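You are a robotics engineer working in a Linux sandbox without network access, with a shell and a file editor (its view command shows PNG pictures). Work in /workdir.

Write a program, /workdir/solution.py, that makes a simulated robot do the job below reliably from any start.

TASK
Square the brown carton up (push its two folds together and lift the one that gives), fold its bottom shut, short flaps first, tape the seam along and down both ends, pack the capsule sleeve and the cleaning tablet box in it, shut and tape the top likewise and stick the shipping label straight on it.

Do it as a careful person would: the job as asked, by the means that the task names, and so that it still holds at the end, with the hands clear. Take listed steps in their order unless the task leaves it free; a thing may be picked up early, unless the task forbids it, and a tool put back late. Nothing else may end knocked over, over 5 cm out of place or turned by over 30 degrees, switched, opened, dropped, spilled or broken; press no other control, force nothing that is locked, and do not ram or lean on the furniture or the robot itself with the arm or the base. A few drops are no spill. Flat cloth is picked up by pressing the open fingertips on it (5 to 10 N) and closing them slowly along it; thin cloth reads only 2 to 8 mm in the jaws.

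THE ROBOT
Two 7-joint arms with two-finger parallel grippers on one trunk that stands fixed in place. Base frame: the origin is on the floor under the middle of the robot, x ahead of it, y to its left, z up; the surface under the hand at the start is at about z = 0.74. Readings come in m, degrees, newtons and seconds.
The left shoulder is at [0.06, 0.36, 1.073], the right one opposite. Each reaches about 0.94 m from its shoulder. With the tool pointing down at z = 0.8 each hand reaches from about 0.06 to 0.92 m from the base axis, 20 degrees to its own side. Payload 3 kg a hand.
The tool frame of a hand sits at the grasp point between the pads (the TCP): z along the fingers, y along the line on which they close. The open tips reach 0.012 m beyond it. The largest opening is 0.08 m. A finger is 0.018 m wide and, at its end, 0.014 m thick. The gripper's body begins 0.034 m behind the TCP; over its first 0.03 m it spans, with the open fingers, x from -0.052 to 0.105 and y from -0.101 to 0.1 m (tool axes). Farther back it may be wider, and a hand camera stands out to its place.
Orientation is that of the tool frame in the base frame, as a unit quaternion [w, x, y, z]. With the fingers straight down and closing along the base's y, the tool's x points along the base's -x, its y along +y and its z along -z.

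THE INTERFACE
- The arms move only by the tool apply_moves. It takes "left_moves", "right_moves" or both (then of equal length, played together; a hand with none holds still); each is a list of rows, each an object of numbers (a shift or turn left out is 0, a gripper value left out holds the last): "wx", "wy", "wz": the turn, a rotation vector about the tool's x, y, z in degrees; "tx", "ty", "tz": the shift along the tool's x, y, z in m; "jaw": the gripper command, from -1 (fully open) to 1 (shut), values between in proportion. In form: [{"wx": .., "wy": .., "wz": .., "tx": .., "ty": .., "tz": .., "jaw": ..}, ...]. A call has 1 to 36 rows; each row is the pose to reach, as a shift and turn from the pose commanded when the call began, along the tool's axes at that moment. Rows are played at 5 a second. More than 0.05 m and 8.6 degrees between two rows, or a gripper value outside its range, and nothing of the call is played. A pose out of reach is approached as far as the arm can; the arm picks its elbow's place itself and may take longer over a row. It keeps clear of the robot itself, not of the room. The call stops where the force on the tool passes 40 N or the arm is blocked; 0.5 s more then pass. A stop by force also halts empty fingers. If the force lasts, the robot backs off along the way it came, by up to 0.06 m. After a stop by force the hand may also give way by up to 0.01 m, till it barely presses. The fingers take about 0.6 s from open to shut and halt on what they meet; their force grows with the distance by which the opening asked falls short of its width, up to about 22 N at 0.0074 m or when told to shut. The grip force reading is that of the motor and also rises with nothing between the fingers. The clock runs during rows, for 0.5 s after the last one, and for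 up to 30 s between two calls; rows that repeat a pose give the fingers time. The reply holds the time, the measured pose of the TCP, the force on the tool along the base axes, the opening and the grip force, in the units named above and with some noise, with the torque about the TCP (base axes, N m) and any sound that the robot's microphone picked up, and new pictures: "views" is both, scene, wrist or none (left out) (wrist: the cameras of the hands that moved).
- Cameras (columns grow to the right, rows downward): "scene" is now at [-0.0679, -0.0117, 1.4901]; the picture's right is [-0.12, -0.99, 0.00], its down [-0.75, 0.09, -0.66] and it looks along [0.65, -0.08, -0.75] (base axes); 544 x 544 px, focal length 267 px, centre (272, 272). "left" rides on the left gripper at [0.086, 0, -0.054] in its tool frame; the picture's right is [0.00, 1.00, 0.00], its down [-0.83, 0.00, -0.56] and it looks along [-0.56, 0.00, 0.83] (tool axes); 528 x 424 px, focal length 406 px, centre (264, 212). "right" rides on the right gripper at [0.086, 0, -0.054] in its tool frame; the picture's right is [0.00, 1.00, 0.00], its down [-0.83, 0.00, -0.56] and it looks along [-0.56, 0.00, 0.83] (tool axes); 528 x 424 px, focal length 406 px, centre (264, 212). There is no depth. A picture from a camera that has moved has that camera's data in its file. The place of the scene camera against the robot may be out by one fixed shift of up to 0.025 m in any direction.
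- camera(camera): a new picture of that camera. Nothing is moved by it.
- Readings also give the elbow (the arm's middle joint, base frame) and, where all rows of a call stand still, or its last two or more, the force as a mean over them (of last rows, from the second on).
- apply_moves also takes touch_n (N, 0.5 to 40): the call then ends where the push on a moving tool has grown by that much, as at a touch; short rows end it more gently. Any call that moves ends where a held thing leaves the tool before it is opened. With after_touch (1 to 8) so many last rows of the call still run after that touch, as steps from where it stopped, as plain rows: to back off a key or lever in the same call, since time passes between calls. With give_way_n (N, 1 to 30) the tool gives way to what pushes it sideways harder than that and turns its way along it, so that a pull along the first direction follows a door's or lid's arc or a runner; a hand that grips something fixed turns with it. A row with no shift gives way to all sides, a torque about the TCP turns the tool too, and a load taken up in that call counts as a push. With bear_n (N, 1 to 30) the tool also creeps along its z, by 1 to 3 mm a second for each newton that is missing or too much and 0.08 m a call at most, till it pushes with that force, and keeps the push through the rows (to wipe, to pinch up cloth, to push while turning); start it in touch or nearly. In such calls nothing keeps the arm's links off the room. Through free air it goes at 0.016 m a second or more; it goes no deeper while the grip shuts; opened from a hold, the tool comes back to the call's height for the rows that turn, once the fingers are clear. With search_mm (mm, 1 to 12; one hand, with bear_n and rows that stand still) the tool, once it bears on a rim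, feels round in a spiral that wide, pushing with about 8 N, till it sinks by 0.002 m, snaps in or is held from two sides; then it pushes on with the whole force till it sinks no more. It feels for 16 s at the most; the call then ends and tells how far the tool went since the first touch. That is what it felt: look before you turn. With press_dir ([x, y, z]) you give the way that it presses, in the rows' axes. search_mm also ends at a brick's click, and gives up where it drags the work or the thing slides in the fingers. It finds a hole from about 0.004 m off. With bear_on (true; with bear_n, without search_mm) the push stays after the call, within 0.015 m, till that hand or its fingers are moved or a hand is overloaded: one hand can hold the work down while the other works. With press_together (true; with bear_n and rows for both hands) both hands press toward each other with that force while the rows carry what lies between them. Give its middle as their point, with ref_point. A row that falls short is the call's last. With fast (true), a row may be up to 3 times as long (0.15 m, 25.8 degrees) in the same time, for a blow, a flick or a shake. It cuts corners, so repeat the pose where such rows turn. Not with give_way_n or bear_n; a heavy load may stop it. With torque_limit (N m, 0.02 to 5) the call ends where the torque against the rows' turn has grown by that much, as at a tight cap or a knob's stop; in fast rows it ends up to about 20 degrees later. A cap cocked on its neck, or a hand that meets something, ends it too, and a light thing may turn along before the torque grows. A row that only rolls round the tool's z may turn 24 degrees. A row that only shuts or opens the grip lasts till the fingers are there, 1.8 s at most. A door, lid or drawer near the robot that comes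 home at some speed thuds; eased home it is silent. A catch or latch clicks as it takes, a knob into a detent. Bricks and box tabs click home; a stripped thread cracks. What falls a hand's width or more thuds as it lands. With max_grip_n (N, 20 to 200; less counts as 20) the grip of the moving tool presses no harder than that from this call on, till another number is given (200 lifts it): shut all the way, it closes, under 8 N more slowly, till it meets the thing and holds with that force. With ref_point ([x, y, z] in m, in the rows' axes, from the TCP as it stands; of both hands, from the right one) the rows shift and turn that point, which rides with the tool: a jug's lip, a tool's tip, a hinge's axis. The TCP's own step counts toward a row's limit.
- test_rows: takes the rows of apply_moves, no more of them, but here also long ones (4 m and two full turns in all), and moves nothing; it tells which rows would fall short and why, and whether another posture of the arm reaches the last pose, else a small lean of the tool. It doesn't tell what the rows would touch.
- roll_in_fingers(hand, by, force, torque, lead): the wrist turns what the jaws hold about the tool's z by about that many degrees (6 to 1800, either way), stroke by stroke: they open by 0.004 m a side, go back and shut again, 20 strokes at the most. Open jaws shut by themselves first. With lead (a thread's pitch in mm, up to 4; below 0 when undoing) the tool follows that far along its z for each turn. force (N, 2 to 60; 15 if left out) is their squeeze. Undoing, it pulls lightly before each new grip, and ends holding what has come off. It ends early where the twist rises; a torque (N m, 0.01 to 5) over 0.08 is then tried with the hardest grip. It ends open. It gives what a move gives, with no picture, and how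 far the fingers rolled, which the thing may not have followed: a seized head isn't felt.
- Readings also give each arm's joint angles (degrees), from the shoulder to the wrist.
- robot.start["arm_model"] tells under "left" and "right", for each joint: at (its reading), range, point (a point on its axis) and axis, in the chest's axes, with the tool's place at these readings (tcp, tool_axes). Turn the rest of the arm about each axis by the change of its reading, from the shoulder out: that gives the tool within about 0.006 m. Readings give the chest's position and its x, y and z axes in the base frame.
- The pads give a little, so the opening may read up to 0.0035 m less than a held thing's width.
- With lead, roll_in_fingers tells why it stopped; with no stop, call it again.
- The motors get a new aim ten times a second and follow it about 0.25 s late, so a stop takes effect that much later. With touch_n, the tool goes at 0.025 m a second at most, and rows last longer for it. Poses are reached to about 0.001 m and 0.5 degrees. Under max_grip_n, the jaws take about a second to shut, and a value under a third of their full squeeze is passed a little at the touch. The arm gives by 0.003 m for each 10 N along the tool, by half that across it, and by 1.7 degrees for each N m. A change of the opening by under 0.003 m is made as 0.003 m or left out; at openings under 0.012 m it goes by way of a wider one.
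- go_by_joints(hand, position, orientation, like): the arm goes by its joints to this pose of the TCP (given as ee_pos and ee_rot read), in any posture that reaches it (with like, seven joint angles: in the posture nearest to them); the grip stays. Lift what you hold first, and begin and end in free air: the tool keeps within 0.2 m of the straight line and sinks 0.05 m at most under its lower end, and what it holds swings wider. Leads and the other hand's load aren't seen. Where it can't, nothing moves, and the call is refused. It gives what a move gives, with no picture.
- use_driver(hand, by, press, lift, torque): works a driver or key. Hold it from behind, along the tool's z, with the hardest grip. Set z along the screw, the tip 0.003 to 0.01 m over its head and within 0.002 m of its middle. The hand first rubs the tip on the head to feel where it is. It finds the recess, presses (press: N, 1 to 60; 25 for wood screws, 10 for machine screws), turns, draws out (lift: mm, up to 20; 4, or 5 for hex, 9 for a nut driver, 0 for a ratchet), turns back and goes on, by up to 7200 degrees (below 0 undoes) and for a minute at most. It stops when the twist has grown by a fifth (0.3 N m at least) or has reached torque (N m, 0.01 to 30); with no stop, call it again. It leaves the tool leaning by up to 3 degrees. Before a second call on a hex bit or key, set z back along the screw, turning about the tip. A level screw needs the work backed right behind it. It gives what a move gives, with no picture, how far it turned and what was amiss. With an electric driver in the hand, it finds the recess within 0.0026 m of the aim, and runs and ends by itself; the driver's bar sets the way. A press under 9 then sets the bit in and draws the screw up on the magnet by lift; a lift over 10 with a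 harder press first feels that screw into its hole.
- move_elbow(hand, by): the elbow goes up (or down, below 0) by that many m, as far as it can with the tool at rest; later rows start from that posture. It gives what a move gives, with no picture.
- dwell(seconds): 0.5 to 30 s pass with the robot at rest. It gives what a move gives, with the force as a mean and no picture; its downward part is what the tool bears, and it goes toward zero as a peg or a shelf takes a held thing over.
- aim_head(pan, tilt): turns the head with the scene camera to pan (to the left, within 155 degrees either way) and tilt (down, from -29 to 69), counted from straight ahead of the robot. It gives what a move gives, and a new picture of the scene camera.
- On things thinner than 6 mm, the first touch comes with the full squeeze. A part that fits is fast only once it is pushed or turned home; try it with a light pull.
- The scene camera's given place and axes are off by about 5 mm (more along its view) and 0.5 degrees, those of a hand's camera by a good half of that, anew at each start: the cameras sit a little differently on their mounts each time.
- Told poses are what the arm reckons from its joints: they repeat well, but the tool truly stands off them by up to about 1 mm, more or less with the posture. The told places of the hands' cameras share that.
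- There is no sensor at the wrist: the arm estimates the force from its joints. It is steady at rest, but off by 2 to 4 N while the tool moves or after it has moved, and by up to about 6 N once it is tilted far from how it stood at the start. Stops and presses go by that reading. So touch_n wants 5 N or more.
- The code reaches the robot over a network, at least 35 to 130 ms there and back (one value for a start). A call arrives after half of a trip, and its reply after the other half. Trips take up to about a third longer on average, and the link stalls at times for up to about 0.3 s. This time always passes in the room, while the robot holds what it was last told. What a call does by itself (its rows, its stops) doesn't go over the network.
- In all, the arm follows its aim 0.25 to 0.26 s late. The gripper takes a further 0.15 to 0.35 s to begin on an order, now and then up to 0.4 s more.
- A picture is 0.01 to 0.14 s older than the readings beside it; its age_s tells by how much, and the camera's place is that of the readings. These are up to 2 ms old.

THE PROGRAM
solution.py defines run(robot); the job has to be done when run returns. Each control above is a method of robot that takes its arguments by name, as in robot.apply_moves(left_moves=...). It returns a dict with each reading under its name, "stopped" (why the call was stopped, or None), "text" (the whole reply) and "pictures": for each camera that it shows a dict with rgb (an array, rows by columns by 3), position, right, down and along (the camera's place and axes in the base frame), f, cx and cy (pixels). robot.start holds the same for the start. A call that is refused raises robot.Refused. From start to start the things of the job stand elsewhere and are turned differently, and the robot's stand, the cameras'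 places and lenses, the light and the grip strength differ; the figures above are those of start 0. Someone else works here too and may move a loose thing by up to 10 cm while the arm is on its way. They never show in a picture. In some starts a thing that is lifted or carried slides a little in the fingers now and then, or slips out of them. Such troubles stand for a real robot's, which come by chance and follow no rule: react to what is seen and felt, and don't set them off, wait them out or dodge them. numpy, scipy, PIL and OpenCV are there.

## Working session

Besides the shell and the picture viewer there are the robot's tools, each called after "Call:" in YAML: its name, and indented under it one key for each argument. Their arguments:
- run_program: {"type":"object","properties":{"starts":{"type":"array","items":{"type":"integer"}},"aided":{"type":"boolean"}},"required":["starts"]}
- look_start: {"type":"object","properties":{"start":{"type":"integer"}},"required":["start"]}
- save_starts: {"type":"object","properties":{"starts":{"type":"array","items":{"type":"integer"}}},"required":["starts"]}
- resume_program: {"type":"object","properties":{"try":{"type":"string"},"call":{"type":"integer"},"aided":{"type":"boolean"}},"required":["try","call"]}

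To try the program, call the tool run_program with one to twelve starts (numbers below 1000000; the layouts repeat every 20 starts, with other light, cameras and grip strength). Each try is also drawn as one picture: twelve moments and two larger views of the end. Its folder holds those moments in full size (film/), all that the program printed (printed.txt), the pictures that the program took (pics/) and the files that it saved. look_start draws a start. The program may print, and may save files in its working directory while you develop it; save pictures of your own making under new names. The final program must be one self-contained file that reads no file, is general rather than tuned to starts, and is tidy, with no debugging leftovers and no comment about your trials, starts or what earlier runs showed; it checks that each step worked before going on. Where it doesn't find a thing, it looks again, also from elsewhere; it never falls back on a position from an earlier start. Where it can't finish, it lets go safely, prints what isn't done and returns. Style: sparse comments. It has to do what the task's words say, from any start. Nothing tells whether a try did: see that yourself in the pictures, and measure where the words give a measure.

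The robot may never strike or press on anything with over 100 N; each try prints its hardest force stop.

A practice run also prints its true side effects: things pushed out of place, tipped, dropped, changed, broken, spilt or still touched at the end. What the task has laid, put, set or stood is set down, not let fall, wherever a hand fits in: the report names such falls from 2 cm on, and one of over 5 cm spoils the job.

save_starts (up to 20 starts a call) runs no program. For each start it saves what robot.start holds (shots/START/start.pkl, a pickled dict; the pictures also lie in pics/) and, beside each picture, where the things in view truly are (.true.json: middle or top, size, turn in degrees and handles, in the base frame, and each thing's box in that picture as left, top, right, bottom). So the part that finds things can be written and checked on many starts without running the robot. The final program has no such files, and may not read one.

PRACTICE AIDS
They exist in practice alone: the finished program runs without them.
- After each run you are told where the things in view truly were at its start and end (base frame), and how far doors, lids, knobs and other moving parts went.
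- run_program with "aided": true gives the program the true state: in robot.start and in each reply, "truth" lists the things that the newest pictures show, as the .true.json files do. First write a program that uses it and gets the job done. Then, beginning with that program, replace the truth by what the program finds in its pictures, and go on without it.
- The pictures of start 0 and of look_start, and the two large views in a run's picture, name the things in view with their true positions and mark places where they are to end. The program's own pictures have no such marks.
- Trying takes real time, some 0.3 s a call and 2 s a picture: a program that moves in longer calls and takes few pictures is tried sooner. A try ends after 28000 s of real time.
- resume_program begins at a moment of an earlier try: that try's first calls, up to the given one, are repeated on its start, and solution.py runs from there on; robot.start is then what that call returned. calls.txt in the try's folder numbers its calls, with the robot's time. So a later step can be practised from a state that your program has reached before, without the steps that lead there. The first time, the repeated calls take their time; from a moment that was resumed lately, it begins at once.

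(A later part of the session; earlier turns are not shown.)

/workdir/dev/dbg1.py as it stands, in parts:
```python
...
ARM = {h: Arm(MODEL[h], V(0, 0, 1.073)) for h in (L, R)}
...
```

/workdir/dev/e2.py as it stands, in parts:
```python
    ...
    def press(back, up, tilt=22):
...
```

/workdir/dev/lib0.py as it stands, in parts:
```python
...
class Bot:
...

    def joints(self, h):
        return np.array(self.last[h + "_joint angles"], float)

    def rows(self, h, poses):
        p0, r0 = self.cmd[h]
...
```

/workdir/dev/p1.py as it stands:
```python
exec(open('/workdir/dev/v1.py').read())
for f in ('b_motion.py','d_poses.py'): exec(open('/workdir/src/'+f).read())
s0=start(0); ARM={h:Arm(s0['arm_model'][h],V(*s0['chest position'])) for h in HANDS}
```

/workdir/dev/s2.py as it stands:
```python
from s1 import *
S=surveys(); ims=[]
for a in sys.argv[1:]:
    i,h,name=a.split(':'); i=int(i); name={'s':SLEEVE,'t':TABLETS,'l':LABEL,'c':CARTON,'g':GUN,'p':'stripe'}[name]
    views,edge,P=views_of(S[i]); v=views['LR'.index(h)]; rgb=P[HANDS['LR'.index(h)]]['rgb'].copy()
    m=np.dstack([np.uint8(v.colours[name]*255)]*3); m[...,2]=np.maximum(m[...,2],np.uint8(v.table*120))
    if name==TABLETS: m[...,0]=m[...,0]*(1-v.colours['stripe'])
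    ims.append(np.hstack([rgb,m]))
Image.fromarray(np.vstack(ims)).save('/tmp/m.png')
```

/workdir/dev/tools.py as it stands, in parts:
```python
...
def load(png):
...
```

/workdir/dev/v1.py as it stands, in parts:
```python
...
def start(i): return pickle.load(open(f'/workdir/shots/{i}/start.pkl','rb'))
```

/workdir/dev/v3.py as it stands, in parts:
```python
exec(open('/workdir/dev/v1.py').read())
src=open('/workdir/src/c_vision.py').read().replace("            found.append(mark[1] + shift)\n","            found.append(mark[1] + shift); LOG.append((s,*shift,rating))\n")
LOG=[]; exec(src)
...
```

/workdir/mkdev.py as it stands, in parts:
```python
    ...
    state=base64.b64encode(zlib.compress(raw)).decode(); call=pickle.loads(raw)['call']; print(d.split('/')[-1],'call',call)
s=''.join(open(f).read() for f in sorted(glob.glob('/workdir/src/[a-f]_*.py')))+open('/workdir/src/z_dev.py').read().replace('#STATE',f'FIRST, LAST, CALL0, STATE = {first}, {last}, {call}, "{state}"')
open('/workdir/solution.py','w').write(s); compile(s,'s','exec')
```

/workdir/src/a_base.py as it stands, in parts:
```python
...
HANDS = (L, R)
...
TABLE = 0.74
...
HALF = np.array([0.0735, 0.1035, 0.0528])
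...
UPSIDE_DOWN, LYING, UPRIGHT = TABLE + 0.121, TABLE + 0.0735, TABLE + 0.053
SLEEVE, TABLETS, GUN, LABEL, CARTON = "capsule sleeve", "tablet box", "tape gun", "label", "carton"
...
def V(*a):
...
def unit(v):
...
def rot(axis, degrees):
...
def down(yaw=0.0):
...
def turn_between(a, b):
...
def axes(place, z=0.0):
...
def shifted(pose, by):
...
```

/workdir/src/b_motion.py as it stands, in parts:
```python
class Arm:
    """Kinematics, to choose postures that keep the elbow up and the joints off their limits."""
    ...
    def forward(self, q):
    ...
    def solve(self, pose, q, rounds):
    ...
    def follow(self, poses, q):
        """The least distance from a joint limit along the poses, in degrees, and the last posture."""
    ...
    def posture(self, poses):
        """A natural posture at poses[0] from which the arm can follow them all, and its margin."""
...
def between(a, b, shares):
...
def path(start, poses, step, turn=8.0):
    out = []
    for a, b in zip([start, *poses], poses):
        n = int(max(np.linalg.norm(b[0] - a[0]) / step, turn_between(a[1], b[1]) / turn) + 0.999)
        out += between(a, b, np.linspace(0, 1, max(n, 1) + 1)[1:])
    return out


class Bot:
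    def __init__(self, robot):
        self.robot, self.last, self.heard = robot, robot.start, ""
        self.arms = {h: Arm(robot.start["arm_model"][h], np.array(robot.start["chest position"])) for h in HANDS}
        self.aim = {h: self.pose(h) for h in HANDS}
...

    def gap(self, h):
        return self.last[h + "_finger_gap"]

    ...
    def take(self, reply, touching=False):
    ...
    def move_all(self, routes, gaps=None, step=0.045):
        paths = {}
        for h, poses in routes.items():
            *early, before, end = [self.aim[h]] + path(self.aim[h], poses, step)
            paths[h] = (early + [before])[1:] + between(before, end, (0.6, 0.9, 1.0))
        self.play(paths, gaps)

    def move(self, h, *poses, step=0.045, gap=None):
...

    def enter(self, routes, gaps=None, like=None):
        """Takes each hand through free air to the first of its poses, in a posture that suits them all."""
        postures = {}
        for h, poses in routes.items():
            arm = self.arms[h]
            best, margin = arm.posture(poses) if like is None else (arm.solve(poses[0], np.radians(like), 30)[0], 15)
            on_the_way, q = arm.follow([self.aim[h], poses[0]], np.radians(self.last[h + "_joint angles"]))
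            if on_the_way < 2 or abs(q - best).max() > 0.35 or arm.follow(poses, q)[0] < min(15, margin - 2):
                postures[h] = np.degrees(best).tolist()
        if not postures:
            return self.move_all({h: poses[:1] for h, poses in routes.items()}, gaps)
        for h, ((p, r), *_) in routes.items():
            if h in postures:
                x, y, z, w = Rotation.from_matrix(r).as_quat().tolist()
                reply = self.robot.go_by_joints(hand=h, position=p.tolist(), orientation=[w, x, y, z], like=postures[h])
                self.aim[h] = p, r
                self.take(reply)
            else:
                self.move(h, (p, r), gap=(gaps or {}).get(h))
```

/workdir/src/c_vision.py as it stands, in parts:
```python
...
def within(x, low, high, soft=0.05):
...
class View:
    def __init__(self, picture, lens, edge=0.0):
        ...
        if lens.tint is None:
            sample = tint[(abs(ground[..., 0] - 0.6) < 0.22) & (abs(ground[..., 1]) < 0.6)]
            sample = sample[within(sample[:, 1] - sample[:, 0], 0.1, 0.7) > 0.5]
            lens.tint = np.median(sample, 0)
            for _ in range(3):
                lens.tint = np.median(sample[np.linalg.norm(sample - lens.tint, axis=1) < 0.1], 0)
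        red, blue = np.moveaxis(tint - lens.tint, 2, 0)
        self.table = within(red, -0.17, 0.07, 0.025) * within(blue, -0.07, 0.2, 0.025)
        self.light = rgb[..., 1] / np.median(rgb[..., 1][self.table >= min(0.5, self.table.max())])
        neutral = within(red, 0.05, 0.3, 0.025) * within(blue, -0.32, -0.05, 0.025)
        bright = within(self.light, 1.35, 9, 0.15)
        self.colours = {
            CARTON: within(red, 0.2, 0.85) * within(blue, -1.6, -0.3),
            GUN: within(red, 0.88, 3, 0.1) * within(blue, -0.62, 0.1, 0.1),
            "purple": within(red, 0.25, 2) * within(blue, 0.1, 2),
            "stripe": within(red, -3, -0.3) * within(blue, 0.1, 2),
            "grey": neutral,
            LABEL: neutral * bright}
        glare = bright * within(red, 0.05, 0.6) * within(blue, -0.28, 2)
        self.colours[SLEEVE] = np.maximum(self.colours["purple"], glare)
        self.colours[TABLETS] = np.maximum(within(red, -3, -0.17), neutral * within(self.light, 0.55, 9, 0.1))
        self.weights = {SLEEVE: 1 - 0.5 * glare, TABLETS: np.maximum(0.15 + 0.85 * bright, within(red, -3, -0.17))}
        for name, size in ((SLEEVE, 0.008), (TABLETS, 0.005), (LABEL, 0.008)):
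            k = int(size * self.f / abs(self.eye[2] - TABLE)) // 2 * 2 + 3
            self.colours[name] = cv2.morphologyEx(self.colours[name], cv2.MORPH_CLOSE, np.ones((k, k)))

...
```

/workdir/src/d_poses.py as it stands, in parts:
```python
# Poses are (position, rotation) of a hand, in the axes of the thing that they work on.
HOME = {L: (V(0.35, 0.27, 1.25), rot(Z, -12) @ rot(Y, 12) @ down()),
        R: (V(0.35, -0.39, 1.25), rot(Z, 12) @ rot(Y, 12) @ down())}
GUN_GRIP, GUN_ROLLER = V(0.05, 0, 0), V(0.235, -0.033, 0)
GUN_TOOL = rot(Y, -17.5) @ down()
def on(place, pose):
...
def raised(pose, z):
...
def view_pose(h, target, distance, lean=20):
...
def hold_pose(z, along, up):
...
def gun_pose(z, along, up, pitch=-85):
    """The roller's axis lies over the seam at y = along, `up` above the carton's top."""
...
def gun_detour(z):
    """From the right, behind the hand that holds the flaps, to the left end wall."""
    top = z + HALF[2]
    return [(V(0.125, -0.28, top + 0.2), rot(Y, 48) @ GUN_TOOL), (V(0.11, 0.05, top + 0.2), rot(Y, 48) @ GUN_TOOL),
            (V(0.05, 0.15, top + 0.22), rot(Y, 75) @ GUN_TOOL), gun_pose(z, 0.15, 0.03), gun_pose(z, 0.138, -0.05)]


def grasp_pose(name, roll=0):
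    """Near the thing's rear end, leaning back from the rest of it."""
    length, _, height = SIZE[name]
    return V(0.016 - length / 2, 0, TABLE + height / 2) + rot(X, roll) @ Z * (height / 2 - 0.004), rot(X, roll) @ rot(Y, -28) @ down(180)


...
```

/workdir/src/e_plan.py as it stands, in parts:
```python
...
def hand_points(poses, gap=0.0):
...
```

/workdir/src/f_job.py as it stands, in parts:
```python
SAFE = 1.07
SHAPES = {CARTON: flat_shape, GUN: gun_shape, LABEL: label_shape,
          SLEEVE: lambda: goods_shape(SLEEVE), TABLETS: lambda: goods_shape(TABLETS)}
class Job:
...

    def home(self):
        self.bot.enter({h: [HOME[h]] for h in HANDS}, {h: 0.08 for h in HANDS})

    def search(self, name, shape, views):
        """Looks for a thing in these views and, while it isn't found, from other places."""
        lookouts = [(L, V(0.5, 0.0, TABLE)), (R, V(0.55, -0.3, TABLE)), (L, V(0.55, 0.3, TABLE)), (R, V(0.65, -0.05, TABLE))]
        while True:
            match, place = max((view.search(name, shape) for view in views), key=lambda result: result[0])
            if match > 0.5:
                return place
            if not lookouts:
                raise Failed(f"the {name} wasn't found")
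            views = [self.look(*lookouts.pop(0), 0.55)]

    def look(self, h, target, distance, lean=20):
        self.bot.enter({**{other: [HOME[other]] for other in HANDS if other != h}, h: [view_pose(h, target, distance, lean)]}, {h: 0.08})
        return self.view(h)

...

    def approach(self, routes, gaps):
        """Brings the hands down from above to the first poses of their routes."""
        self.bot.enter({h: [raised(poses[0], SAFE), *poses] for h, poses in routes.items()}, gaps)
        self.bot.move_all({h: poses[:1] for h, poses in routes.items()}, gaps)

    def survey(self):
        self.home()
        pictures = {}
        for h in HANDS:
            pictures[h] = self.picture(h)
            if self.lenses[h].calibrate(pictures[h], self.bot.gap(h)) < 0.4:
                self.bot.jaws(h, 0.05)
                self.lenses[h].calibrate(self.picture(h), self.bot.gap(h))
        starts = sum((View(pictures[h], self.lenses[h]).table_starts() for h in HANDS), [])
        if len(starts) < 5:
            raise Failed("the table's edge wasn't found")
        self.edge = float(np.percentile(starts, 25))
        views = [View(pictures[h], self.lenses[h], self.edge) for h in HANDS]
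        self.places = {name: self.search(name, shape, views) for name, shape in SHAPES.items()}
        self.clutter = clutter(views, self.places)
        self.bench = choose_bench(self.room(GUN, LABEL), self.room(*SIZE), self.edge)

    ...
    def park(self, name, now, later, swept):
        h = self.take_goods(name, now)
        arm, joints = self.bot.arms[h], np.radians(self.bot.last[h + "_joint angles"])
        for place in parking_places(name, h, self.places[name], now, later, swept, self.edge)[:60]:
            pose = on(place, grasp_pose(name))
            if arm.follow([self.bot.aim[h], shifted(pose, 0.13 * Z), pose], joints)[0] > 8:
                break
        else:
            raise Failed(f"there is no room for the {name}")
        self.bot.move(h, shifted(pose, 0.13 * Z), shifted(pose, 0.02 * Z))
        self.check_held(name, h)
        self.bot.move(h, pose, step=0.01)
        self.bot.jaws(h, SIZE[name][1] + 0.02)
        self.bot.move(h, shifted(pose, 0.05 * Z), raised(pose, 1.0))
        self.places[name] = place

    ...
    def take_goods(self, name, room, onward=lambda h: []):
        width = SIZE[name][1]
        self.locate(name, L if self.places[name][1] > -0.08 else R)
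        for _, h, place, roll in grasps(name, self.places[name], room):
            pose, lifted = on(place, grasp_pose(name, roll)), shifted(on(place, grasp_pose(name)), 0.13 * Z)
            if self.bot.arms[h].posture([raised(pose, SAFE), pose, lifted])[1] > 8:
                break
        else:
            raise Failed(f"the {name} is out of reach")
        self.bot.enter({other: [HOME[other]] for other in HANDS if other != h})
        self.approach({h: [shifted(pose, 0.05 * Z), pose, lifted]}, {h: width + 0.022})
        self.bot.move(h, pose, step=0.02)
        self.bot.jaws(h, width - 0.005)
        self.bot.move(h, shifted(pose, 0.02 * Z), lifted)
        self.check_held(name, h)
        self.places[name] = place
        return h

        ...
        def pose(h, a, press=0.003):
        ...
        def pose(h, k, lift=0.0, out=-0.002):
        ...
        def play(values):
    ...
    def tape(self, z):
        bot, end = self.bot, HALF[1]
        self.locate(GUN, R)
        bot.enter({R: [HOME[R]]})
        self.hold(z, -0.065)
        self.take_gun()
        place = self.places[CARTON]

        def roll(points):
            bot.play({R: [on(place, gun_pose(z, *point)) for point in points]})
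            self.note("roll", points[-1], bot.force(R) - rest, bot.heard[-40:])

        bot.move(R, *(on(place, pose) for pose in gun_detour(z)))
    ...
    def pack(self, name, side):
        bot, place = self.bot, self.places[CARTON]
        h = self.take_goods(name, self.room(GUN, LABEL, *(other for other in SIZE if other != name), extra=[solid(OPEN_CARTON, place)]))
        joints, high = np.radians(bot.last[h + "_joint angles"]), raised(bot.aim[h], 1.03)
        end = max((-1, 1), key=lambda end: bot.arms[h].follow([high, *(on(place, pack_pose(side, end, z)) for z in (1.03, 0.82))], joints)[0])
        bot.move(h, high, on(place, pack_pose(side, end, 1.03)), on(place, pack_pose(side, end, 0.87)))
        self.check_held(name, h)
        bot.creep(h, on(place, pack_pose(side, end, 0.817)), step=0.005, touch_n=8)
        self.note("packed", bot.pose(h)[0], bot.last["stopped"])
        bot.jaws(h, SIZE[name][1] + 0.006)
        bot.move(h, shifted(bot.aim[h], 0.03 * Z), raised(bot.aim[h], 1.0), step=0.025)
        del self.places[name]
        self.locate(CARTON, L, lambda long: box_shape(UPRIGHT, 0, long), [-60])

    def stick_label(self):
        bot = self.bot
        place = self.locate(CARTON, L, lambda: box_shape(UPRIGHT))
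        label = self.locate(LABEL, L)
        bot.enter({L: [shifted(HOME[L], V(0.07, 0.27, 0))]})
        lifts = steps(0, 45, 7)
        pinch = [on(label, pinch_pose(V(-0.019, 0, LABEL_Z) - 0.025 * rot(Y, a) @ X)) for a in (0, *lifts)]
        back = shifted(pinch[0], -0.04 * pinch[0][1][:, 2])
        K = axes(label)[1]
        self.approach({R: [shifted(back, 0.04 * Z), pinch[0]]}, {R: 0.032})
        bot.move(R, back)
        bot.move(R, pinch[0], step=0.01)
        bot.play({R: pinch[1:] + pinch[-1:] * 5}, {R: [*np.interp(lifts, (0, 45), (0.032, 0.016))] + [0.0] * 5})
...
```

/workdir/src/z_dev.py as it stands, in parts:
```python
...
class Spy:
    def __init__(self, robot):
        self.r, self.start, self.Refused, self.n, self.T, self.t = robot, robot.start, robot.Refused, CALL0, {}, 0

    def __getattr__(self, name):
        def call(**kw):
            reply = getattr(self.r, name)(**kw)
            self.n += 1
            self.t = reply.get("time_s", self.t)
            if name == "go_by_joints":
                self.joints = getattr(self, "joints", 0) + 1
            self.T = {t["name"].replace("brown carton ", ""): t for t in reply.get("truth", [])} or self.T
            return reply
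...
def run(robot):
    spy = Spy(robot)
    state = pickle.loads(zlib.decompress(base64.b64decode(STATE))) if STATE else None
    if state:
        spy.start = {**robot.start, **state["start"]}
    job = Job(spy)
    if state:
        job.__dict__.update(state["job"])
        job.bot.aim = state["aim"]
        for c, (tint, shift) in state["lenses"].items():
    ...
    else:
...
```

View /tmp/m.png

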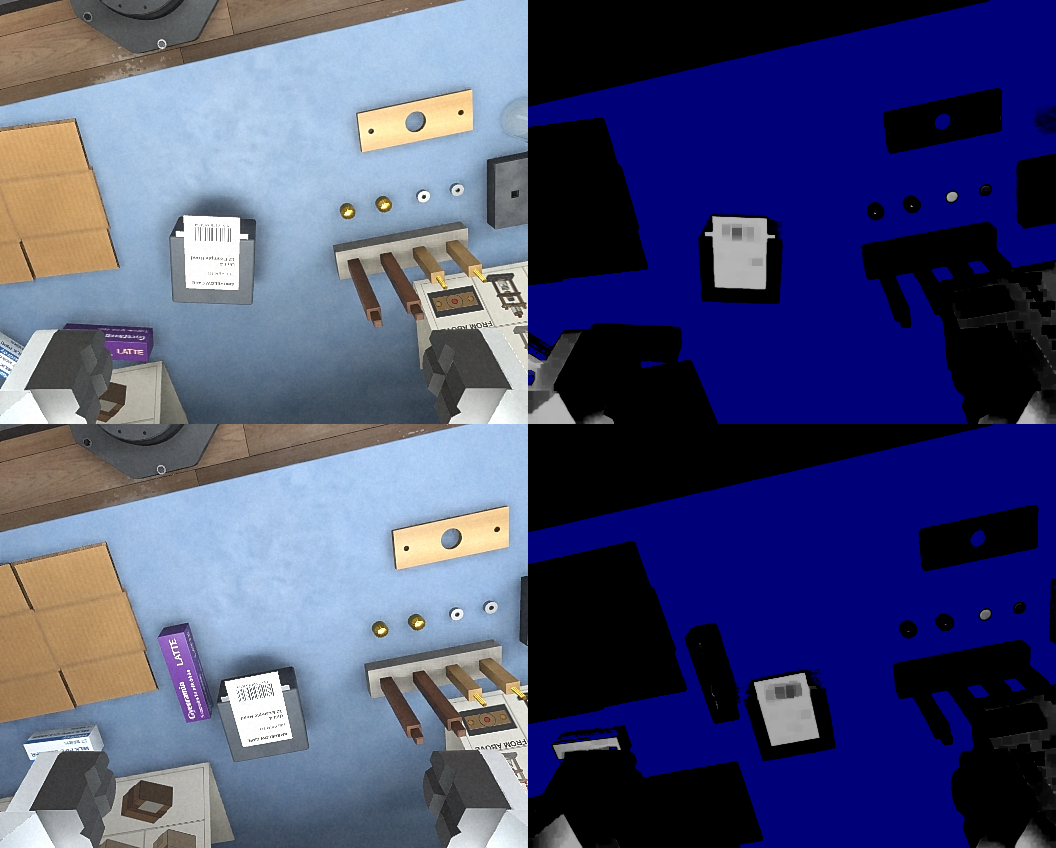

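```bash
cd /workdir && python - <<'EOF'
p='/workdir/src/c_vision.py'; s=open(p).read()
s=s.replace('''        self.light = rgb[..., 1] / np.median(rgb[..., 1][self.table >= min(0.5, self.table.max())])
''','''        self.light = rgb[..., 1] / min(165, np.median(rgb[..., 1][self.table >= min(0.5, self.table.max())]))
''')
s=s.replace('''        self.weights = {SLEEVE: 1 - 0.5 * glare, TABLETS: np.maximum(0.15 + 0.85 * bright, within(red, -3, -0.17))}
''','''        scale = self.f / abs(self.eye[2] - TABLE)
        inner = ndimage.distance_transform_edt(ndimage.binary_opening(self.table < 0.5, iterations=2) | (self.table < 0.01)) > 0.07 * scale
        large = ndimage.distance_transform_edt(~inner) < 0.07 * scale + 2 if inner.any() else inner
        self.weights = {SLEEVE: 1 - 0.5 * glare}
        self.colours[TABLETS] = np.maximum(self.colours[TABLETS] * ~large, within(red, -3, -0.17))
''')
s=s.replace("k = int(size * self.f / abs(self.eye[2] - TABLE)) // 2 * 2 + 3","k = int(size * scale) // 2 * 2 + 3")
s=s.replace("ndimage.binary_opening(self.table < 0.5, iterations=2) | (self.table < 0.01)","cv2.blur(self.table, (5, 5)) < 0.5")
open(p,'w').write(s)
EOF
python dev/s1.py; cd dev; python s2.py 5:R:t 7:R:t 8:R:t 8:L:t;  python -c "
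from PIL import Image
im=Image.open('/tmp/m.png'); im.resize((im.width*2//3,im.height*2//3)).save('/tmp/m.png')"
```

```text
0 | car R0.73 3 2 0 | tap R0.92 2 -1 0 | lab L0.72 1 0 -0 | cap R0.74 7 3 -0 | tab R0.94 3 -1 -0 
1 | car L0.73 4 -1 0 | tap R0.75 -- | lab L0.80 0 2 0 | cap L0.81 2 2 1 | tab R0.91 -1 -2 2 
2 | car R0.97 3 -0 0 | tap R0.83 3 -0 0 | lab L0.79 4 1 -0 | cap R0.90 4 2 0 | tab R0.93 5 0 0 
3 | car R0.74 6 4 1 | tap R0.90 -- | lab L0.77 3 -3 -2 | cap L0.90 4 -4 2 | tab R0.91 5 2 2 
4 | car L0.73 -0 0 1 | tap R0.91 -1 1 1 | lab L0.73 -1 2 0 | cap L0.73 -0 2 1 | tab R0.89 -1 0 -0 
5 | car R0.96 -1 -4 0 | tap R0.84 -1 -4 1 | lab L0.76 3 2 0 | cap L0.89 3 1 -0 | tab R0.88 -2 -3 2 
6 | car R0.73 -0 -0 0 | tap R0.93 1 -3 0 | lab L0.76 4 -1 0 | cap L0.92 6 -5 0 | tab R0.94 1 -2 0 
7 | car R0.73 1 5 -0 | tap R0.73 -1 2 -0 | lab L0.81 2 -2 0 | cap R0.91 2 5 -1 | tab R0.81 -1 0 4 
8 | car R0.62 -- | tap R0.88 5 -1 1 | lab L0.74 3 1 0 | cap L0.84 6 -1 0 | tab R0.89 7 0 0 
9 | car R0.73 -1 1 0 | tap R0.83 -1 -2 0 | lab L0.75 0 2 -0 | cap L0.92 0 -1 0 | tab R0.93 -3 -1 0 
10 | car R0.73 1 -1 0 | tap R0.86 2 -3 1 | lab L0.70 1 1 1 | cap L0.83 4 -0 -0 | tab R0.89 0 -2 0 
```

View /tmp/m.png

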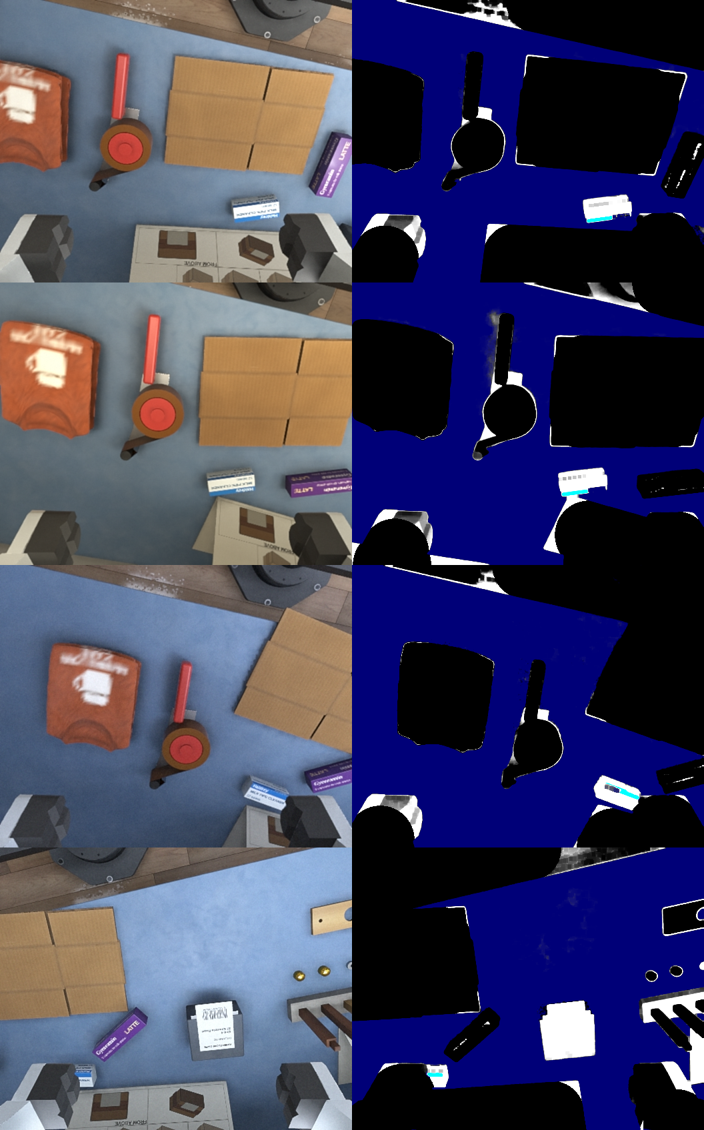

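```bash
cd /workdir && python - <<'EOF'
p='/workdir/src/b_motion.py'; s=open(p).read()
old=s[s.index('    def enter(self'):]
new='''    def enter(self, routes, gaps=None, like=None):
        """Takes each hand over the things to the first of its poses, in a posture that suits them all."""
        ways, postures = {}, {}
        for h, poses in routes.items():
            arm, ways[h] = self.arms[h], [levelled(self.aim[h]), levelled(poses[0]), poses[0]]
            onward = [ways[h][1], *poses]
            best, margin = arm.posture(onward) if like is None else (arm.solve(onward[0], np.radians(like), 30)[0], 15)
            on_the_way, q = arm.follow([self.aim[h], *ways[h][:2]], self.joints(h))
            if on_the_way < 2 or abs(q - best).max() > 0.35 or arm.follow(onward, q)[0] < min(15, margin - 2):
                postures[h] = np.degrees(best).tolist()
        if postures:
            self.move_all({h: way[:1] for h, way in ways.items()})
            for h, (_, (p, r), _) in ways.items():
                if h in postures:
                    x, y, z, w = Rotation.from_matrix(r).as_quat().tolist()
                    reply = self.robot.go_by_joints(hand=h, position=p.tolist(), orientation=[w, x, y, z], like=postures[h])
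                    self.aim[h] = p, r
                    self.take(reply)
                else:
                    self.move(h, (p, r))
        self.move_all({h: way[2 * bool(postures):] for h, way in ways.items()}, gaps)


'''
s=s.replace(old,new)
s=s.replace('''    def gap(self, h):''','''    def joints(self, h):
        return np.radians(self.last[h + "_joint angles"])

    def gap(self, h):''')
s=s.replace('''    for a, b in zip([start, *poses], poses):
        n = int(max(np.linalg.norm(b[0] - a[0]) / step, turn_between(a[1], b[1]) / turn) + 0.999)
        out += between(a, b, np.linspace(0, 1, max(n, 1) + 1)[1:])
    return out
''','''    for a, b in zip([start, *poses], poses):
        n = int(max(np.linalg.norm(b[0] - a[0]) / step, turn_between(a[1], b[1]) / turn) + 0.99)
        out += between(a, b, np.linspace(0, 1, n + 1)[1:]) if n else []
    return out or list(poses[-1:])


def levelled(pose):
    """The pose at a height for travelling: over the things, with the wrist under the lamp."""
    return V(*pose[0][:2], np.clip(pose[0][2], 1.03, 1.06)), pose[1]
''')
s=s.replace('''            *early, before, end = [self.aim[h]] + path(self.aim[h], poses, step)
            paths[h] = (early + [before])[1:] + between(before, end, (0.6, 0.9, 1.0))
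        self.play(paths, gaps)''','''            *early, before, end = [self.aim[h]] + path(self.aim[h], poses, step)
            paths[h] = (early + [before])[1:] + between(before, end, (0.6, 0.9, 1.0))
        self.play(paths, gaps)''')
open(p,'w').write(s)

p='/workdir/src/d_poses.py'; s=open(p).read()
s=s.replace('''HOME = {L: (V(0.35, 0.27, 1.25), rot(Z, -12) @ rot(Y, 12) @ down()),
        R: (V(0.35, -0.39, 1.25), rot(Z, 12) @ rot(Y, 12) @ down())}
''','''LOOKOUT = {L: (V(0.35, 0.27, 1.25), rot(Z, -12) @ rot(Y, 12) @ down()),
           R: (V(0.35, -0.39, 1.25), rot(Z, 12) @ rot(Y, 12) @ down())}
HOME = {L: (V(0.38, 0.36, 1.06), down()), R: (V(0.38, -0.46, 1.06), down())}
''')
open(p,'w').write(s)

p='/workdir/src/f_job.py'; s=open(p).read()
s=s.replace('SAFE = 1.07\n','')
s=s.replace('''    def home(self):
        self.bot.enter({h: [HOME[h]] for h in HANDS}, {h: 0.08 for h in HANDS})
''','''    def home(self, hands=(R, L)):
        for h in hands:
            if np.linalg.norm(self.bot.aim[h][0] - HOME[h][0]) > 0.01:
                self.bot.enter({h: [HOME[h]]})

    def alone(self, h, poses, gap=None):
        self.home([other for other in HANDS if other != h])
        self.bot.enter({h: poses}, {h: gap})
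''')
s=s.replace("views = [self.look(*lookouts.pop(0), 0.55)]","views = [self.look(*lookouts.pop(0), 0.42)]")
s=s.replace('''        self.bot.enter({**{other: [HOME[other]] for other in HANDS if other != h}, h: [view_pose(h, target, distance, lean)]}, {h: 0.08})
''','''        self.alone(h, [view_pose(h, target, distance, lean)], 0.08)
''')
old=s[s.index('    def approach(self'):s.index('    def survey(self')]
s=s.replace(old,'')
s=s.replace('''        self.home()
        pictures = {}''','''        self.bot.enter({h: [LOOKOUT[h]] for h in HANDS}, {h: 0.08 for h in HANDS})
        pictures = {}''')
s=s.replace('''        self.bot.enter({other: [HOME[other]] for other in HANDS if other != h})
        self.approach({h: [shifted(pose, 0.05 * Z), pose, lifted]}, {h: width + 0.022})
''','''        self.alone(h, [shifted(pose, 0.05 * Z), pose, lifted], width + 0.022)
''')
s=s.replace('''            self.bot.enter({other: [HOME[other]] for other in HANDS if other != h})
            self.approach({h: [on(start, press[0]), on(flat, press[1])]}, {h: 0.08})
''','''            self.alone(h, [on(start, press[0]), on(flat, press[1])], 0.08)
''')
s=s.replace('self.approach(','self.bot.enter(').replace('raised(pose, SAFE)','levelled(pose)')
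s=s.replace('np.radians(self.bot.last[h + "_joint angles"])','self.bot.joints(h)').replace('np.radians(bot.last[h + "_joint angles"])','bot.joints(h)')
s=s.replace("        bot.enter({R: [HOME[R]]})\n","        self.home([R])\n")
s=s.replace("shifted(HOME[L], V(0.07, 0.27, 0))","shifted(HOME[L], V(0.04, 0.18, 0))")
open(p,'w').write(s)
EOF
cat dev/body.py | head -40; ls dev/p*.py; sed -n 1,60p dev/p4.py
```

```text
import numpy as np
for f in ('lib0.py','arm.py','dbg1.py','ops.py'): exec(open('/workdir/dev/'+f).read())
def seg(a,b,r,n): return [(*(a+(b-a)*k),r) for k in np.linspace(0,1,n)]
def spheres(h,q):
    p,r,pts,jac=ARM[h].forward(q); T=lambda *v:p+r@V(*v); a=jac[3:].T/.3; w=pts[4]; f=a[4]*np.sign(a[4]@(w-pts[3])); s=-SIDE[h]*a[5]
    return np.array(seg(pts[0],pts[2],.065,5)+seg(pts[3]-.05*a[3],pts[3]+.05*a[3],.062,3)+seg(w-.36*f,w-.19*f,.058,5)+seg(w-.15*f+.04*s,w+.085*s,.046,5)+seg(w,T(0,0,-.207),.05,3)+seg(T(0,0,-.22),T(0,0,-.12),.046,3)
      +seg(T(0,-.08,-.057),T(0,.08,-.057),.024,7)+seg(T(0,-.08,-.088),T(0,.08,-.088),.024,7)+seg(T(.094,0,-.066),T(.094,0,-.066),.022,1)+seg(T(-.036,0,-.06),T(-.036,0,-.06),.022,1))
def gunsph(p,r):
    g=r@HOLD.T; T=lambda *v:p+g@(V(*v)-GRIP)
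    return np.array([(*T(.13+.03*np.cos(a),.026+.03*np.sin(a),0),.031) for a in np.arange(8)*np.pi/4]+seg(T(.235,-.033,-.015),T(.235,-.033,.015),.014,3)+seg(T(.22,-.025,-.015),T(.1,-.01,-.015),.016,5)+seg(T(-.05,0,0),T(.07,0,0),.016,5))
NAMES=['up']*5+['elbow']*3+['fore']*5+['blade']*5+['off']*3+['wrist']*3+['slab']*14+['cam','box']+['roll']*8+['roller']*3+['plate']*5+['handle']*5
def cl(a,b,ia=0,ib=0):
    d=np.linalg.norm(a[:,None,:3]-b[None,:,:3],axis=2)-a[:,None,3]-b[None,:,3]; i,j=np.unravel_index(d.argmin(),d.shape); return d[i,j],NAMES[i+ia]+'-'+NAMES[j+ib]
def margin(h,q): A=ARM[h]; return np.degrees(np.minimum(q-A.low,A.high-q)).min()
def family(h,p,r,n=60,seed=0):
    rng=np.random.default_rng(seed); out=[]
    for k in range(n):
        q=np.radians([50,15,0,130,0,30,0]+rng.normal(size=7)*[30,10,25,10,60,20,60]); q,miss,_,_=ARM[h].solve(p,r,np.clip(q,ARM[h].low,ARM[h].high),40)
        if miss<1e-3: out.append(q)
    return out
dev/p1.py
dev/p2.py
dev/p3.py
dev/p4.py
dev/p5.py
import sys; sys.argv=sys.argv[:1]
exec(open('/workdir/dev/p1.py').read())
B={}; exec(open('/workdir/dev/body.py').read(),B)
A=ARM[R]
def run(place,z,W):
    top=z+HALF[2]
    ql=ARM[L].solve(on(place,hold_pose(z,-.065,-.004)),np.radians([52,15,3,131,5,0,-8]),40)[0]; SL=B['spheres'](L,ql)
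    g=(.43,-.45,0); p0=on(g,(GUN_GRIP+V(0,0,.769),GUN_TOOL)); q=A.solve(p0,np.radians([-7,23,4,140,111,2,-125]),40)[0]
    P=[shifted(p0,V(.05,0,.24))]+[on(place,w) for w in W(top)]+[on(place,gun_pose(z,.15,.03)),on(place,gun_pose(z,.135,-.05)),on(place,gun_pose(z,.1,.01)),on(place,gun_pose(z,.065,.01))]
    c=(9,''); j4=999; mg=999; low=9; far=0; ms=0
    for pp in path(p0,P,.03):
        q,miss=A.solve(pp,q,20); G=B['gunsph'](*pp); S=np.vstack([B['spheres'](R,q),G]); c=min(c,B['cl'](S,SL)); j4=min(j4,np.degrees(q[3])); mg=min(mg,B['margin'](R,q)); ms=max(ms,miss)
        o,K=axes(place); loc=(G[:,:3]-o)@K; d=np.linalg.norm(np.maximum(abs(loc-V(0,0,z))-HALF-V(0,0,.04),0),axis=1)-G[:,3]
        if loc[8:11,1].mean()<.145 and loc[8:11,0].mean()>.01: low=min(low,d.min())
        far=max(far,(G[:,0]+G[:,3]).max())
    return 'cl %.3f %-12s j4 %3.0f mg %3.0f miss %2.0f carton %.3f far %.2f'%(*c,j4,mg,ms*1000,low,far)
r48=rot(Y,48)@GUN_TOOL; r65=rot(Y,65)@GUN_TOOL
VAR={'old':lambda t:[(V(.125,-.28,t+.2),r48),(V(.125,.17,t+.2),r48)],
 'a':lambda t:[(V(.125,-.28,t+.2),r48),(V(.11,.05,t+.2),r48),(V(.05,.15,t+.22),rot(Y,75)@GUN_TOOL)],
 'b':lambda t:[(V(.11,-.28,t+.2),r65),(V(.11,.06,t+.2),r65),(V(.06,.15,t+.2),rot(Y,80)@GUN_TOOL)],
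 'c':lambda t:[(V(.13,-.28,t+.16),r65),(V(.13,.06,t+.16),r65),(V(.09,.15,t+.17),rot(Y,75)@GUN_TOOL)],
 'd':lambda t:[(V(.1,-.28,t+.25),r65),(V(.09,.0,t+.25),r65),(V(.03,.13,t+.25),rot(Y,85)@GUN_TOOL)]}
if __name__=='__main__':
  for n,W in VAR.items():
    for place in ((.43,-.09,-12),(.43,-.08,0),(.45,-.08,-4),(.44,-.04,-4)): print(n,place,run(place,UPSIDE_DOWN,W))
```

```bash
cd /workdir && cat > dev/g1.py <<'EOF'
from s1 import *
B={}; exec(open('/workdir/dev/body.py').read(),B)
s0=start(0); ARM={h:Arm(s0['arm_model'][h],np.array(s0['chest position'])) for h in HANDS}; A=ARM[R]
def spheres(h,q):
    S=B['spheres'](h,q); p,r,_=ARM[h].forward(q)
    return np.vstack([S,[*(p+r@V(0,0,-.255)),.04]])
def lamp(S,edge=.24):
    u=unit(V(-.47,0,1)); n=V(u[2],0,-u[0]); d=S[:,:3]-V(edge+.33,-.19,1.39); d[:,0]-=0.15*np.maximum(0,S[:,1]+.1)
    a=np.maximum(0,-d@u); b=np.maximum(0,np.maximum(-d@n,d@n-.06)); c=np.maximum(0,-d[:,1])
    return (np.sqrt(a*a+b*b+c*c)-S[:,3]).min()
def leaflet(S,edge=.24):
    u=unit(V(.35,0,1)); d=S[:,:3]-V(edge+.43,0,.74); d[:,1]=0; t=np.clip(d@u,0,.28)
    return (np.linalg.norm(d-np.outer(t,u),axis=1)-S[:,3]).min()
def run(place,z,W,lpose):
    top=z+HALF[2]
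    ql=ARM[L].solve(on(place,lpose),np.radians([52,15,3,131,5,0,-8]),40)[0]; SL=B['spheres'](L,ql)
    g=(.43,-.45,0); p0=on(g,(GUN_GRIP+V(0,0,.769),GUN_TOOL)); q=A.solve(p0,np.radians([-7,23,4,140,111,2,-125]),40)[0]
    P=[shifted(p0,V(.05,0,.24))]+[on(place,w) for w in W(top)]+[on(place,gun_pose(z,.15,.0)),on(place,gun_pose(z,.135,-.05)),on(place,gun_pose(z,.1,.01)),on(place,gun_pose(z,.065,.01))]
    c=(9,''); j4=999; mg=999; low=9; la=9; le=9; ms=0
    for pp in path(p0,P,.03):
        q,miss=A.solve(pp,q,20); G=B['gunsph'](*pp); S=np.vstack([B['spheres'](R,q),G]); c=min(c,B['cl'](S,SL)); j4=min(j4,np.degrees(q[3])); mg=min(mg,B['margin'](R,q)); ms=max(ms,miss)
        o,K=axes(place); loc=(G[:,:3]-o)@K; d=np.linalg.norm(np.maximum(abs(loc-V(0,0,z))-HALF-V(0,0,.04),0),axis=1)-G[:,3]
        if loc[8:11,1].mean()<.145 and loc[8:11,0].mean()>.01: low=min(low,d.min())
        la=min(la,lamp(spheres(R,q))); le=min(le,leaflet(S))
    return 'cl %.3f %-12s j4 %3.0f mg %3.0f miss %2.0f carton %.3f lamp %.3f leaflet %.3f'%(*c,j4,mg,ms*1000,low,la,le)
def T(a): return rot(Y,a)@GUN_TOOL
VAR={'a':lambda t:[(V(.125,-.28,t+.2),T(48)),(V(.11,.05,t+.2),T(48)),(V(.05,.15,t+.22),T(75))],
 'b':lambda t:[(V(.125,-.28,t+.16),T(40)),(V(.12,.06,t+.16),T(40)),(V(.06,.16,t+.17),T(65))],
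 'c':lambda t:[(V(.125,-.28,t+.16),T(30)),(V(.12,.07,t+.16),T(30)),(V(.05,.17,t+.16),T(55))],
 'd':lambda t:[(V(.125,-.28,t+.16),T(60)),(V(.125,.07,t+.16),T(60)),(V(.07,.16,t+.17),T(70))],
 'e':lambda t:[(V(.12,-.28,t+.17),T(50)),(V(.11,.07,t+.17),T(50)),(V(.06,.155,t+.18),T(68))]}
if __name__=='__main__':
  for z in (UPSIDE_DOWN,UPRIGHT):
   for n,W in VAR.items():
    for place in ((.43,-.1,-2),(.45,-.15,2)): print(n,place,run(place,z,W,hold_pose(z,-.065,-.004)))
EOF
cd dev && python g1.py
```

```text
a (0.43, -0.1, -2) cl 0.037 roll-slab    j4  57 mg  18 miss  0 carton 0.003 lamp -0.010 leaflet -0.001
a (0.45, -0.15, 2) cl 0.029 plate-off    j4  59 mg  18 miss  0 carton 0.003 lamp -0.011 leaflet -0.001
b (0.43, -0.1, -2) cl 0.037 roll-slab    j4  59 mg  18 miss  0 carton 0.020 lamp 0.035 leaflet -0.001
b (0.45, -0.15, 2) cl 0.029 plate-off    j4  63 mg  18 miss  0 carton 0.020 lamp 0.031 leaflet -0.003
c (0.43, -0.1, -2) cl 0.037 roll-slab    j4  59 mg  18 miss  0 carton 0.026 lamp 0.033 leaflet -0.001
c (0.45, -0.15, 2) cl 0.029 plate-off    j4  63 mg  18 miss  0 carton 0.026 lamp 0.042 leaflet -0.009
d (0.43, -0.1, -2) cl 0.037 roll-slab    j4  56 mg  18 miss  0 carton 0.017 lamp 0.026 leaflet -0.001
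d (0.45, -0.15, 2) cl 0.029 plate-off    j4  59 mg  18 miss  0 carton 0.017 lamp 0.027 leaflet -0.001
e (0.43, -0.1, -2) cl 0.037 roll-slab    j4  59 mg  18 miss  0 carton 0.014 lamp 0.023 leaflet -0.001
e (0.45, -0.15, 2) cl 0.029 plate-off    j4  62 mg  18 miss  0 carton 0.014 lamp 0.020 leaflet -0.001
a (0.43, -0.1, -2) cl 0.034 plate-off    j4  63 mg  18 miss  0 carton 0.003 lamp 0.055 leaflet -0.001
a (0.45, -0.15, 2) cl 0.029 plate-off    j4  67 mg  18 miss  0 carton 0.003 lamp 0.052 leaflet -0.005
b (0.43, -0.1, -2) cl 0.034 plate-off    j4  63 mg  18 miss  0 carton 0.020 lamp 0.095 leaflet -0.001
b (0.45, -0.15, 2) cl 0.029 plate-off    j4  67 mg  18 miss  0 carton 0.020 lamp 0.089 leaflet -0.014
c (0.43, -0.1, -2) cl 0.034 plate-off    j4  63 mg  18 miss  0 carton 0.026 lamp 0.098 leaflet -0.001
c (0.45, -0.15, 2) cl 0.029 plate-off    j4  67 mg  18 miss  0 carton 0.026 lamp 0.100 leaflet -0.014
d (0.43, -0.1, -2) cl 0.034 plate-off    j4  62 mg  18 miss  0 carton 0.017 lamp 0.075 leaflet -0.001
d (0.45, -0.15, 2) cl 0.029 plate-off    j4  66 mg  18 miss  0 carton 0.017 lamp 0.072 leaflet -0.007
e (0.43, -0.1, -2) cl 0.034 plate-off    j4  63 mg  18 miss  0 carton 0.014 lamp 0.079 leaflet -0.001
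e (0.45, -0.15, 2) cl 0.029 plate-off    j4  67 mg  18 miss  0 carton 0.014 lamp 0.073 leaflet -0.008
```

```bash
cd /workdir/dev && python - <<'EOF'
from s1 import *
from map import things
E=[.29,.24,.24,.29,.29,.29,.24,.24,.29,.24,.29,.29,.34,.24,.29,.24,.34,.29,.34,.34]
import glob,json
for i in range(20):
    seen=set()
    for f in glob.glob(f'/workdir/shots/{i}/pics/*.true.json')+glob.glob(f'/workdir/shots/{i+20}/pics/*.true.json'):
        j=json.load(open(f)); j=j if isinstance(j,list) else j.get('things',j)
        for t in j:
            if t['name']=='leaflet' and t['centre'][1]<.3: seen.add((round(t['centre'][0]-E[i],3),round(t['centre'][1],3),t['yaw'],tuple(t['size'])))
    print(i,E[i],seen)
EOF
```

```text
0 0.29 {(0.566, -0.213, -89.0, (0.42, 0.193, 0.265))}
1 0.24 {(0.561, -0.139, -97.0, (0.42, 0.193, 0.265))}
2 0.24 set()
3 0.29 {(0.535, -0.147, -86.0, (0.42, 0.193, 0.265))}
4 0.29 set()
5 0.29 set()
6 0.24 {(0.57, -0.038, -94.0, (0.42, 0.193, 0.265))}
7 0.24 {(0.566, -0.017, -97.0, (0.42, 0.193, 0.265))}
8 0.29 {(0.576, 0.085, -97.0, (0.42, 0.193, 0.265))}
9 0.24 {(0.529, -0.12, -90.0, (0.42, 0.193, 0.265))}
10 0.29 {(0.529, -0.12, -90.0, (0.42, 0.193, 0.265))}
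11 0.29 {(0.529, -0.17, -90.0, (0.42, 0.193, 0.265))}
12 0.34 set()
13 0.24 {(0.562, -0.075, -85.0, (0.42, 0.193, 0.265))}
14 0.29 {(0.529, -0.12, -90.0, (0.42, 0.193, 0.265))}
15 0.24 {(0.55, -0.16, -87.0, (0.42, 0.193, 0.265))}
16 0.34 set()
17 0.29 {(0.517, -0.064, -95.0, (0.42, 0.193, 0.265))}
18 0.34 set()
19 0.34 {(0.565, 0.005, -97.0, (0.42, 0.193, 0.265))}
```

```bash
cd /workdir/dev && sed -i 's/V(.35,0,1)/V(.5,0,1)/; s/np.clip(d@u,0,.28)/np.clip(d@u,0,.297)/' g1.py && python - <<'EOF'
from g1 import *
VAR={'f':lambda t:[(V(.125,-.28,1.07),T(45)),(V(.12,.06,1.07),T(45)),(V(.06,.16,t+.17),T(65))],
 'g':lambda t:[(V(.12,-.28,1.065),T(45)),(V(.11,.07,1.065),T(45)),(V(.06,.16,1.07),T(62))]}
for z in (UPSIDE_DOWN,UPRIGHT):
   for n,W in VAR.items():
    for place in ((.43,-.1,-2),(.45,-.15,2),(.42,-.06,-5)): print(n,place,run(place,z,W,hold_pose(z,-.065,-.004)))
# lamp during the rest of taping and other ops
for place in ((.43,-.1,-2),(.45,-.15,2)):
    z=UPSIDE_DOWN; q=A.solve(on(place,gun_pose(z,.138,-.05)),np.radians([30,30,0,80,80,10,0]),60)[0]
    g=(.43,-.45,0); p0=on(g,(GUN_GRIP+V(0,0,.769),GUN_TOOL)); q=A.solve(p0,np.radians([-7,23,4,140,111,2,-125]),40)[0]
    P=[shifted(p0,V(.05,0,.24))]+[on(place,w) for w in VAR['g'](.914)]+[on(place,gun_pose(z,*v)) for v in ((.15,0),(.135,-.05),(.1,.014),(.065,.01),(-.1,.01,-141),(-.11,-.05,-141),(-.23,-.05,-141),(-.23,.05,-110))]+[shifted(p0,V(.05,0,.24))]
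    out=[]
    for a,b in zip([p0]+P,P):
        la=le=9
        for pp in path(a,[b],.03):
            q,miss=A.solve(pp,q,20); S=spheres(R,q); la=min(la,lamp(S)); le=min(le,leaflet(np.vstack([S,B['gunsph'](*pp)])))
        out.append('%.0f/%.0f'%(la*1000,le*1000))
    print(out)
EOF
```

```text
f (0.43, -0.1, -2) cl 0.037 roll-slab    j4  59 mg  18 miss  0 carton 0.020 lamp 0.035 leaflet 0.004
f (0.45, -0.15, 2) cl 0.029 plate-off    j4  63 mg  18 miss  0 carton 0.020 lamp 0.032 leaflet 0.004
f (0.42, -0.06, -5) cl 0.037 roll-slab    j4  51 mg  18 miss  0 carton 0.020 lamp 0.037 leaflet 0.004
g (0.43, -0.1, -2) cl 0.037 roll-slab    j4  59 mg  18 miss  0 carton 0.021 lamp 0.047 leaflet 0.004
g (0.45, -0.15, 2) cl 0.029 plate-off    j4  63 mg  18 miss  0 carton 0.021 lamp 0.041 leaflet 0.004
g (0.42, -0.06, -5) cl 0.037 roll-slab    j4  51 mg  18 miss  0 carton 0.021 lamp 0.049 leaflet 0.004
f (0.43, -0.1, -2) cl 0.034 plate-off    j4  63 mg  18 miss  0 carton 0.020 lamp 0.042 leaflet 0.004
f (0.45, -0.15, 2) cl 0.029 plate-off    j4  67 mg  18 miss  0 carton 0.020 lamp 0.034 leaflet 0.004
f (0.42, -0.06, -5) cl 0.037 roll-slab    j4  56 mg  18 miss  0 carton 0.020 lamp 0.045 leaflet 0.004
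g (0.43, -0.1, -2) cl 0.034 plate-off    j4  63 mg  18 miss  0 carton 0.021 lamp 0.049 leaflet 0.004
g (0.45, -0.15, 2) cl 0.029 plate-off    j4  67 mg  18 miss  0 carton 0.021 lamp 0.041 leaflet 0.004
g (0.42, -0.06, -5) cl 0.037 roll-slab    j4  56 mg  18 miss  0 carton 0.021 lamp 0.052 leaflet 0.004
['254/4', '102/53', '49/66', '49/81', '47/161', '94/129', '54/145', '55/176', '55/137', '171/107', '210/108', '107/123', '108/59']
['254/4', '125/30', '41/33', '45/67', '45/151', '88/124', '51/140', '51/170', '51/107', '189/71', '227/67', '133/83', '133/59']
```

```bash
cd /workdir && python - <<'EOF'
p='/workdir/src/d_poses.py'; s=open(p).read()
old=s[s.index('    top = z + HALF[2]\n    return [(V(0.125'):s.index('def grasp_pose')]
s=s.replace(old,'''    ways = [(V(x, y, 1.065), rot(Y, a) @ GUN_TOOL) for x, y, a in ((0.12, -0.28, 45), (0.11, 0.07, 45), (0.06, 0.16, 62))]
    return ways + [gun_pose(z, 0.15, 0), gun_pose(z, 0.138, -0.05)]


''')
open(p,'w').write(s)
p='/workdir/src/z_dev.py'; s=open(p).read()
old=s[s.index('            reply = getattr(self.r, name)(**kw)'):s.index('            self.T = {')]
s=s.replace(old,'''            before = self.last
            reply = getattr(self.r, name)(**kw)
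            self.n += 1
            self.t = reply.get("time_s", self.t)
            if "time_s" in reply:
                self.last = reply
            for line in reply["text"].split("\\n"):
                if "leant" in line or ("heard" in line and "rip" not in line) or "stopped in" in line:
                    print("  !", self.n, line[:110])
            if name == "go_by_joints":
                h = kw["hand"]
                arm, q0, q1 = self.bot.arms[h], *(np.radians(r[h + "_joint angles"]) for r in (before, reply))
                poses = [arm.forward(q0 + (q1 - q0) * k)[:2] for k in np.linspace(0, 1, 15)]
                tops = np.array([p - r[:, 2] * d for p, r in poses for d in (0.21, 0.255)])
                lamp = np.maximum(1.39 - tops[:, 2], 0.57 - 0.47 * (tops[:, 2] - 1.39) - tops[:, 0])[tops[:, 1] > -0.25]
                print("  J", h[0], np.degrees(q1 - q0).round().astype(int), "low %.2f lamp %.2f" % (hand_points(poses)[:, 2].min(), lamp.min(initial=1) - 0.05))
''')
s=s.replace("CALL0, {}, 0\n","CALL0, {}, 0\n        self.last = robot.start\n")
s=s.replace("    job = Job(spy)\n","    job = Job(spy)\n    spy.bot = job.bot\n")
open(p,'w').write(s)
EOF
./mkdev.py 0 5
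```

```text
(no output)
```

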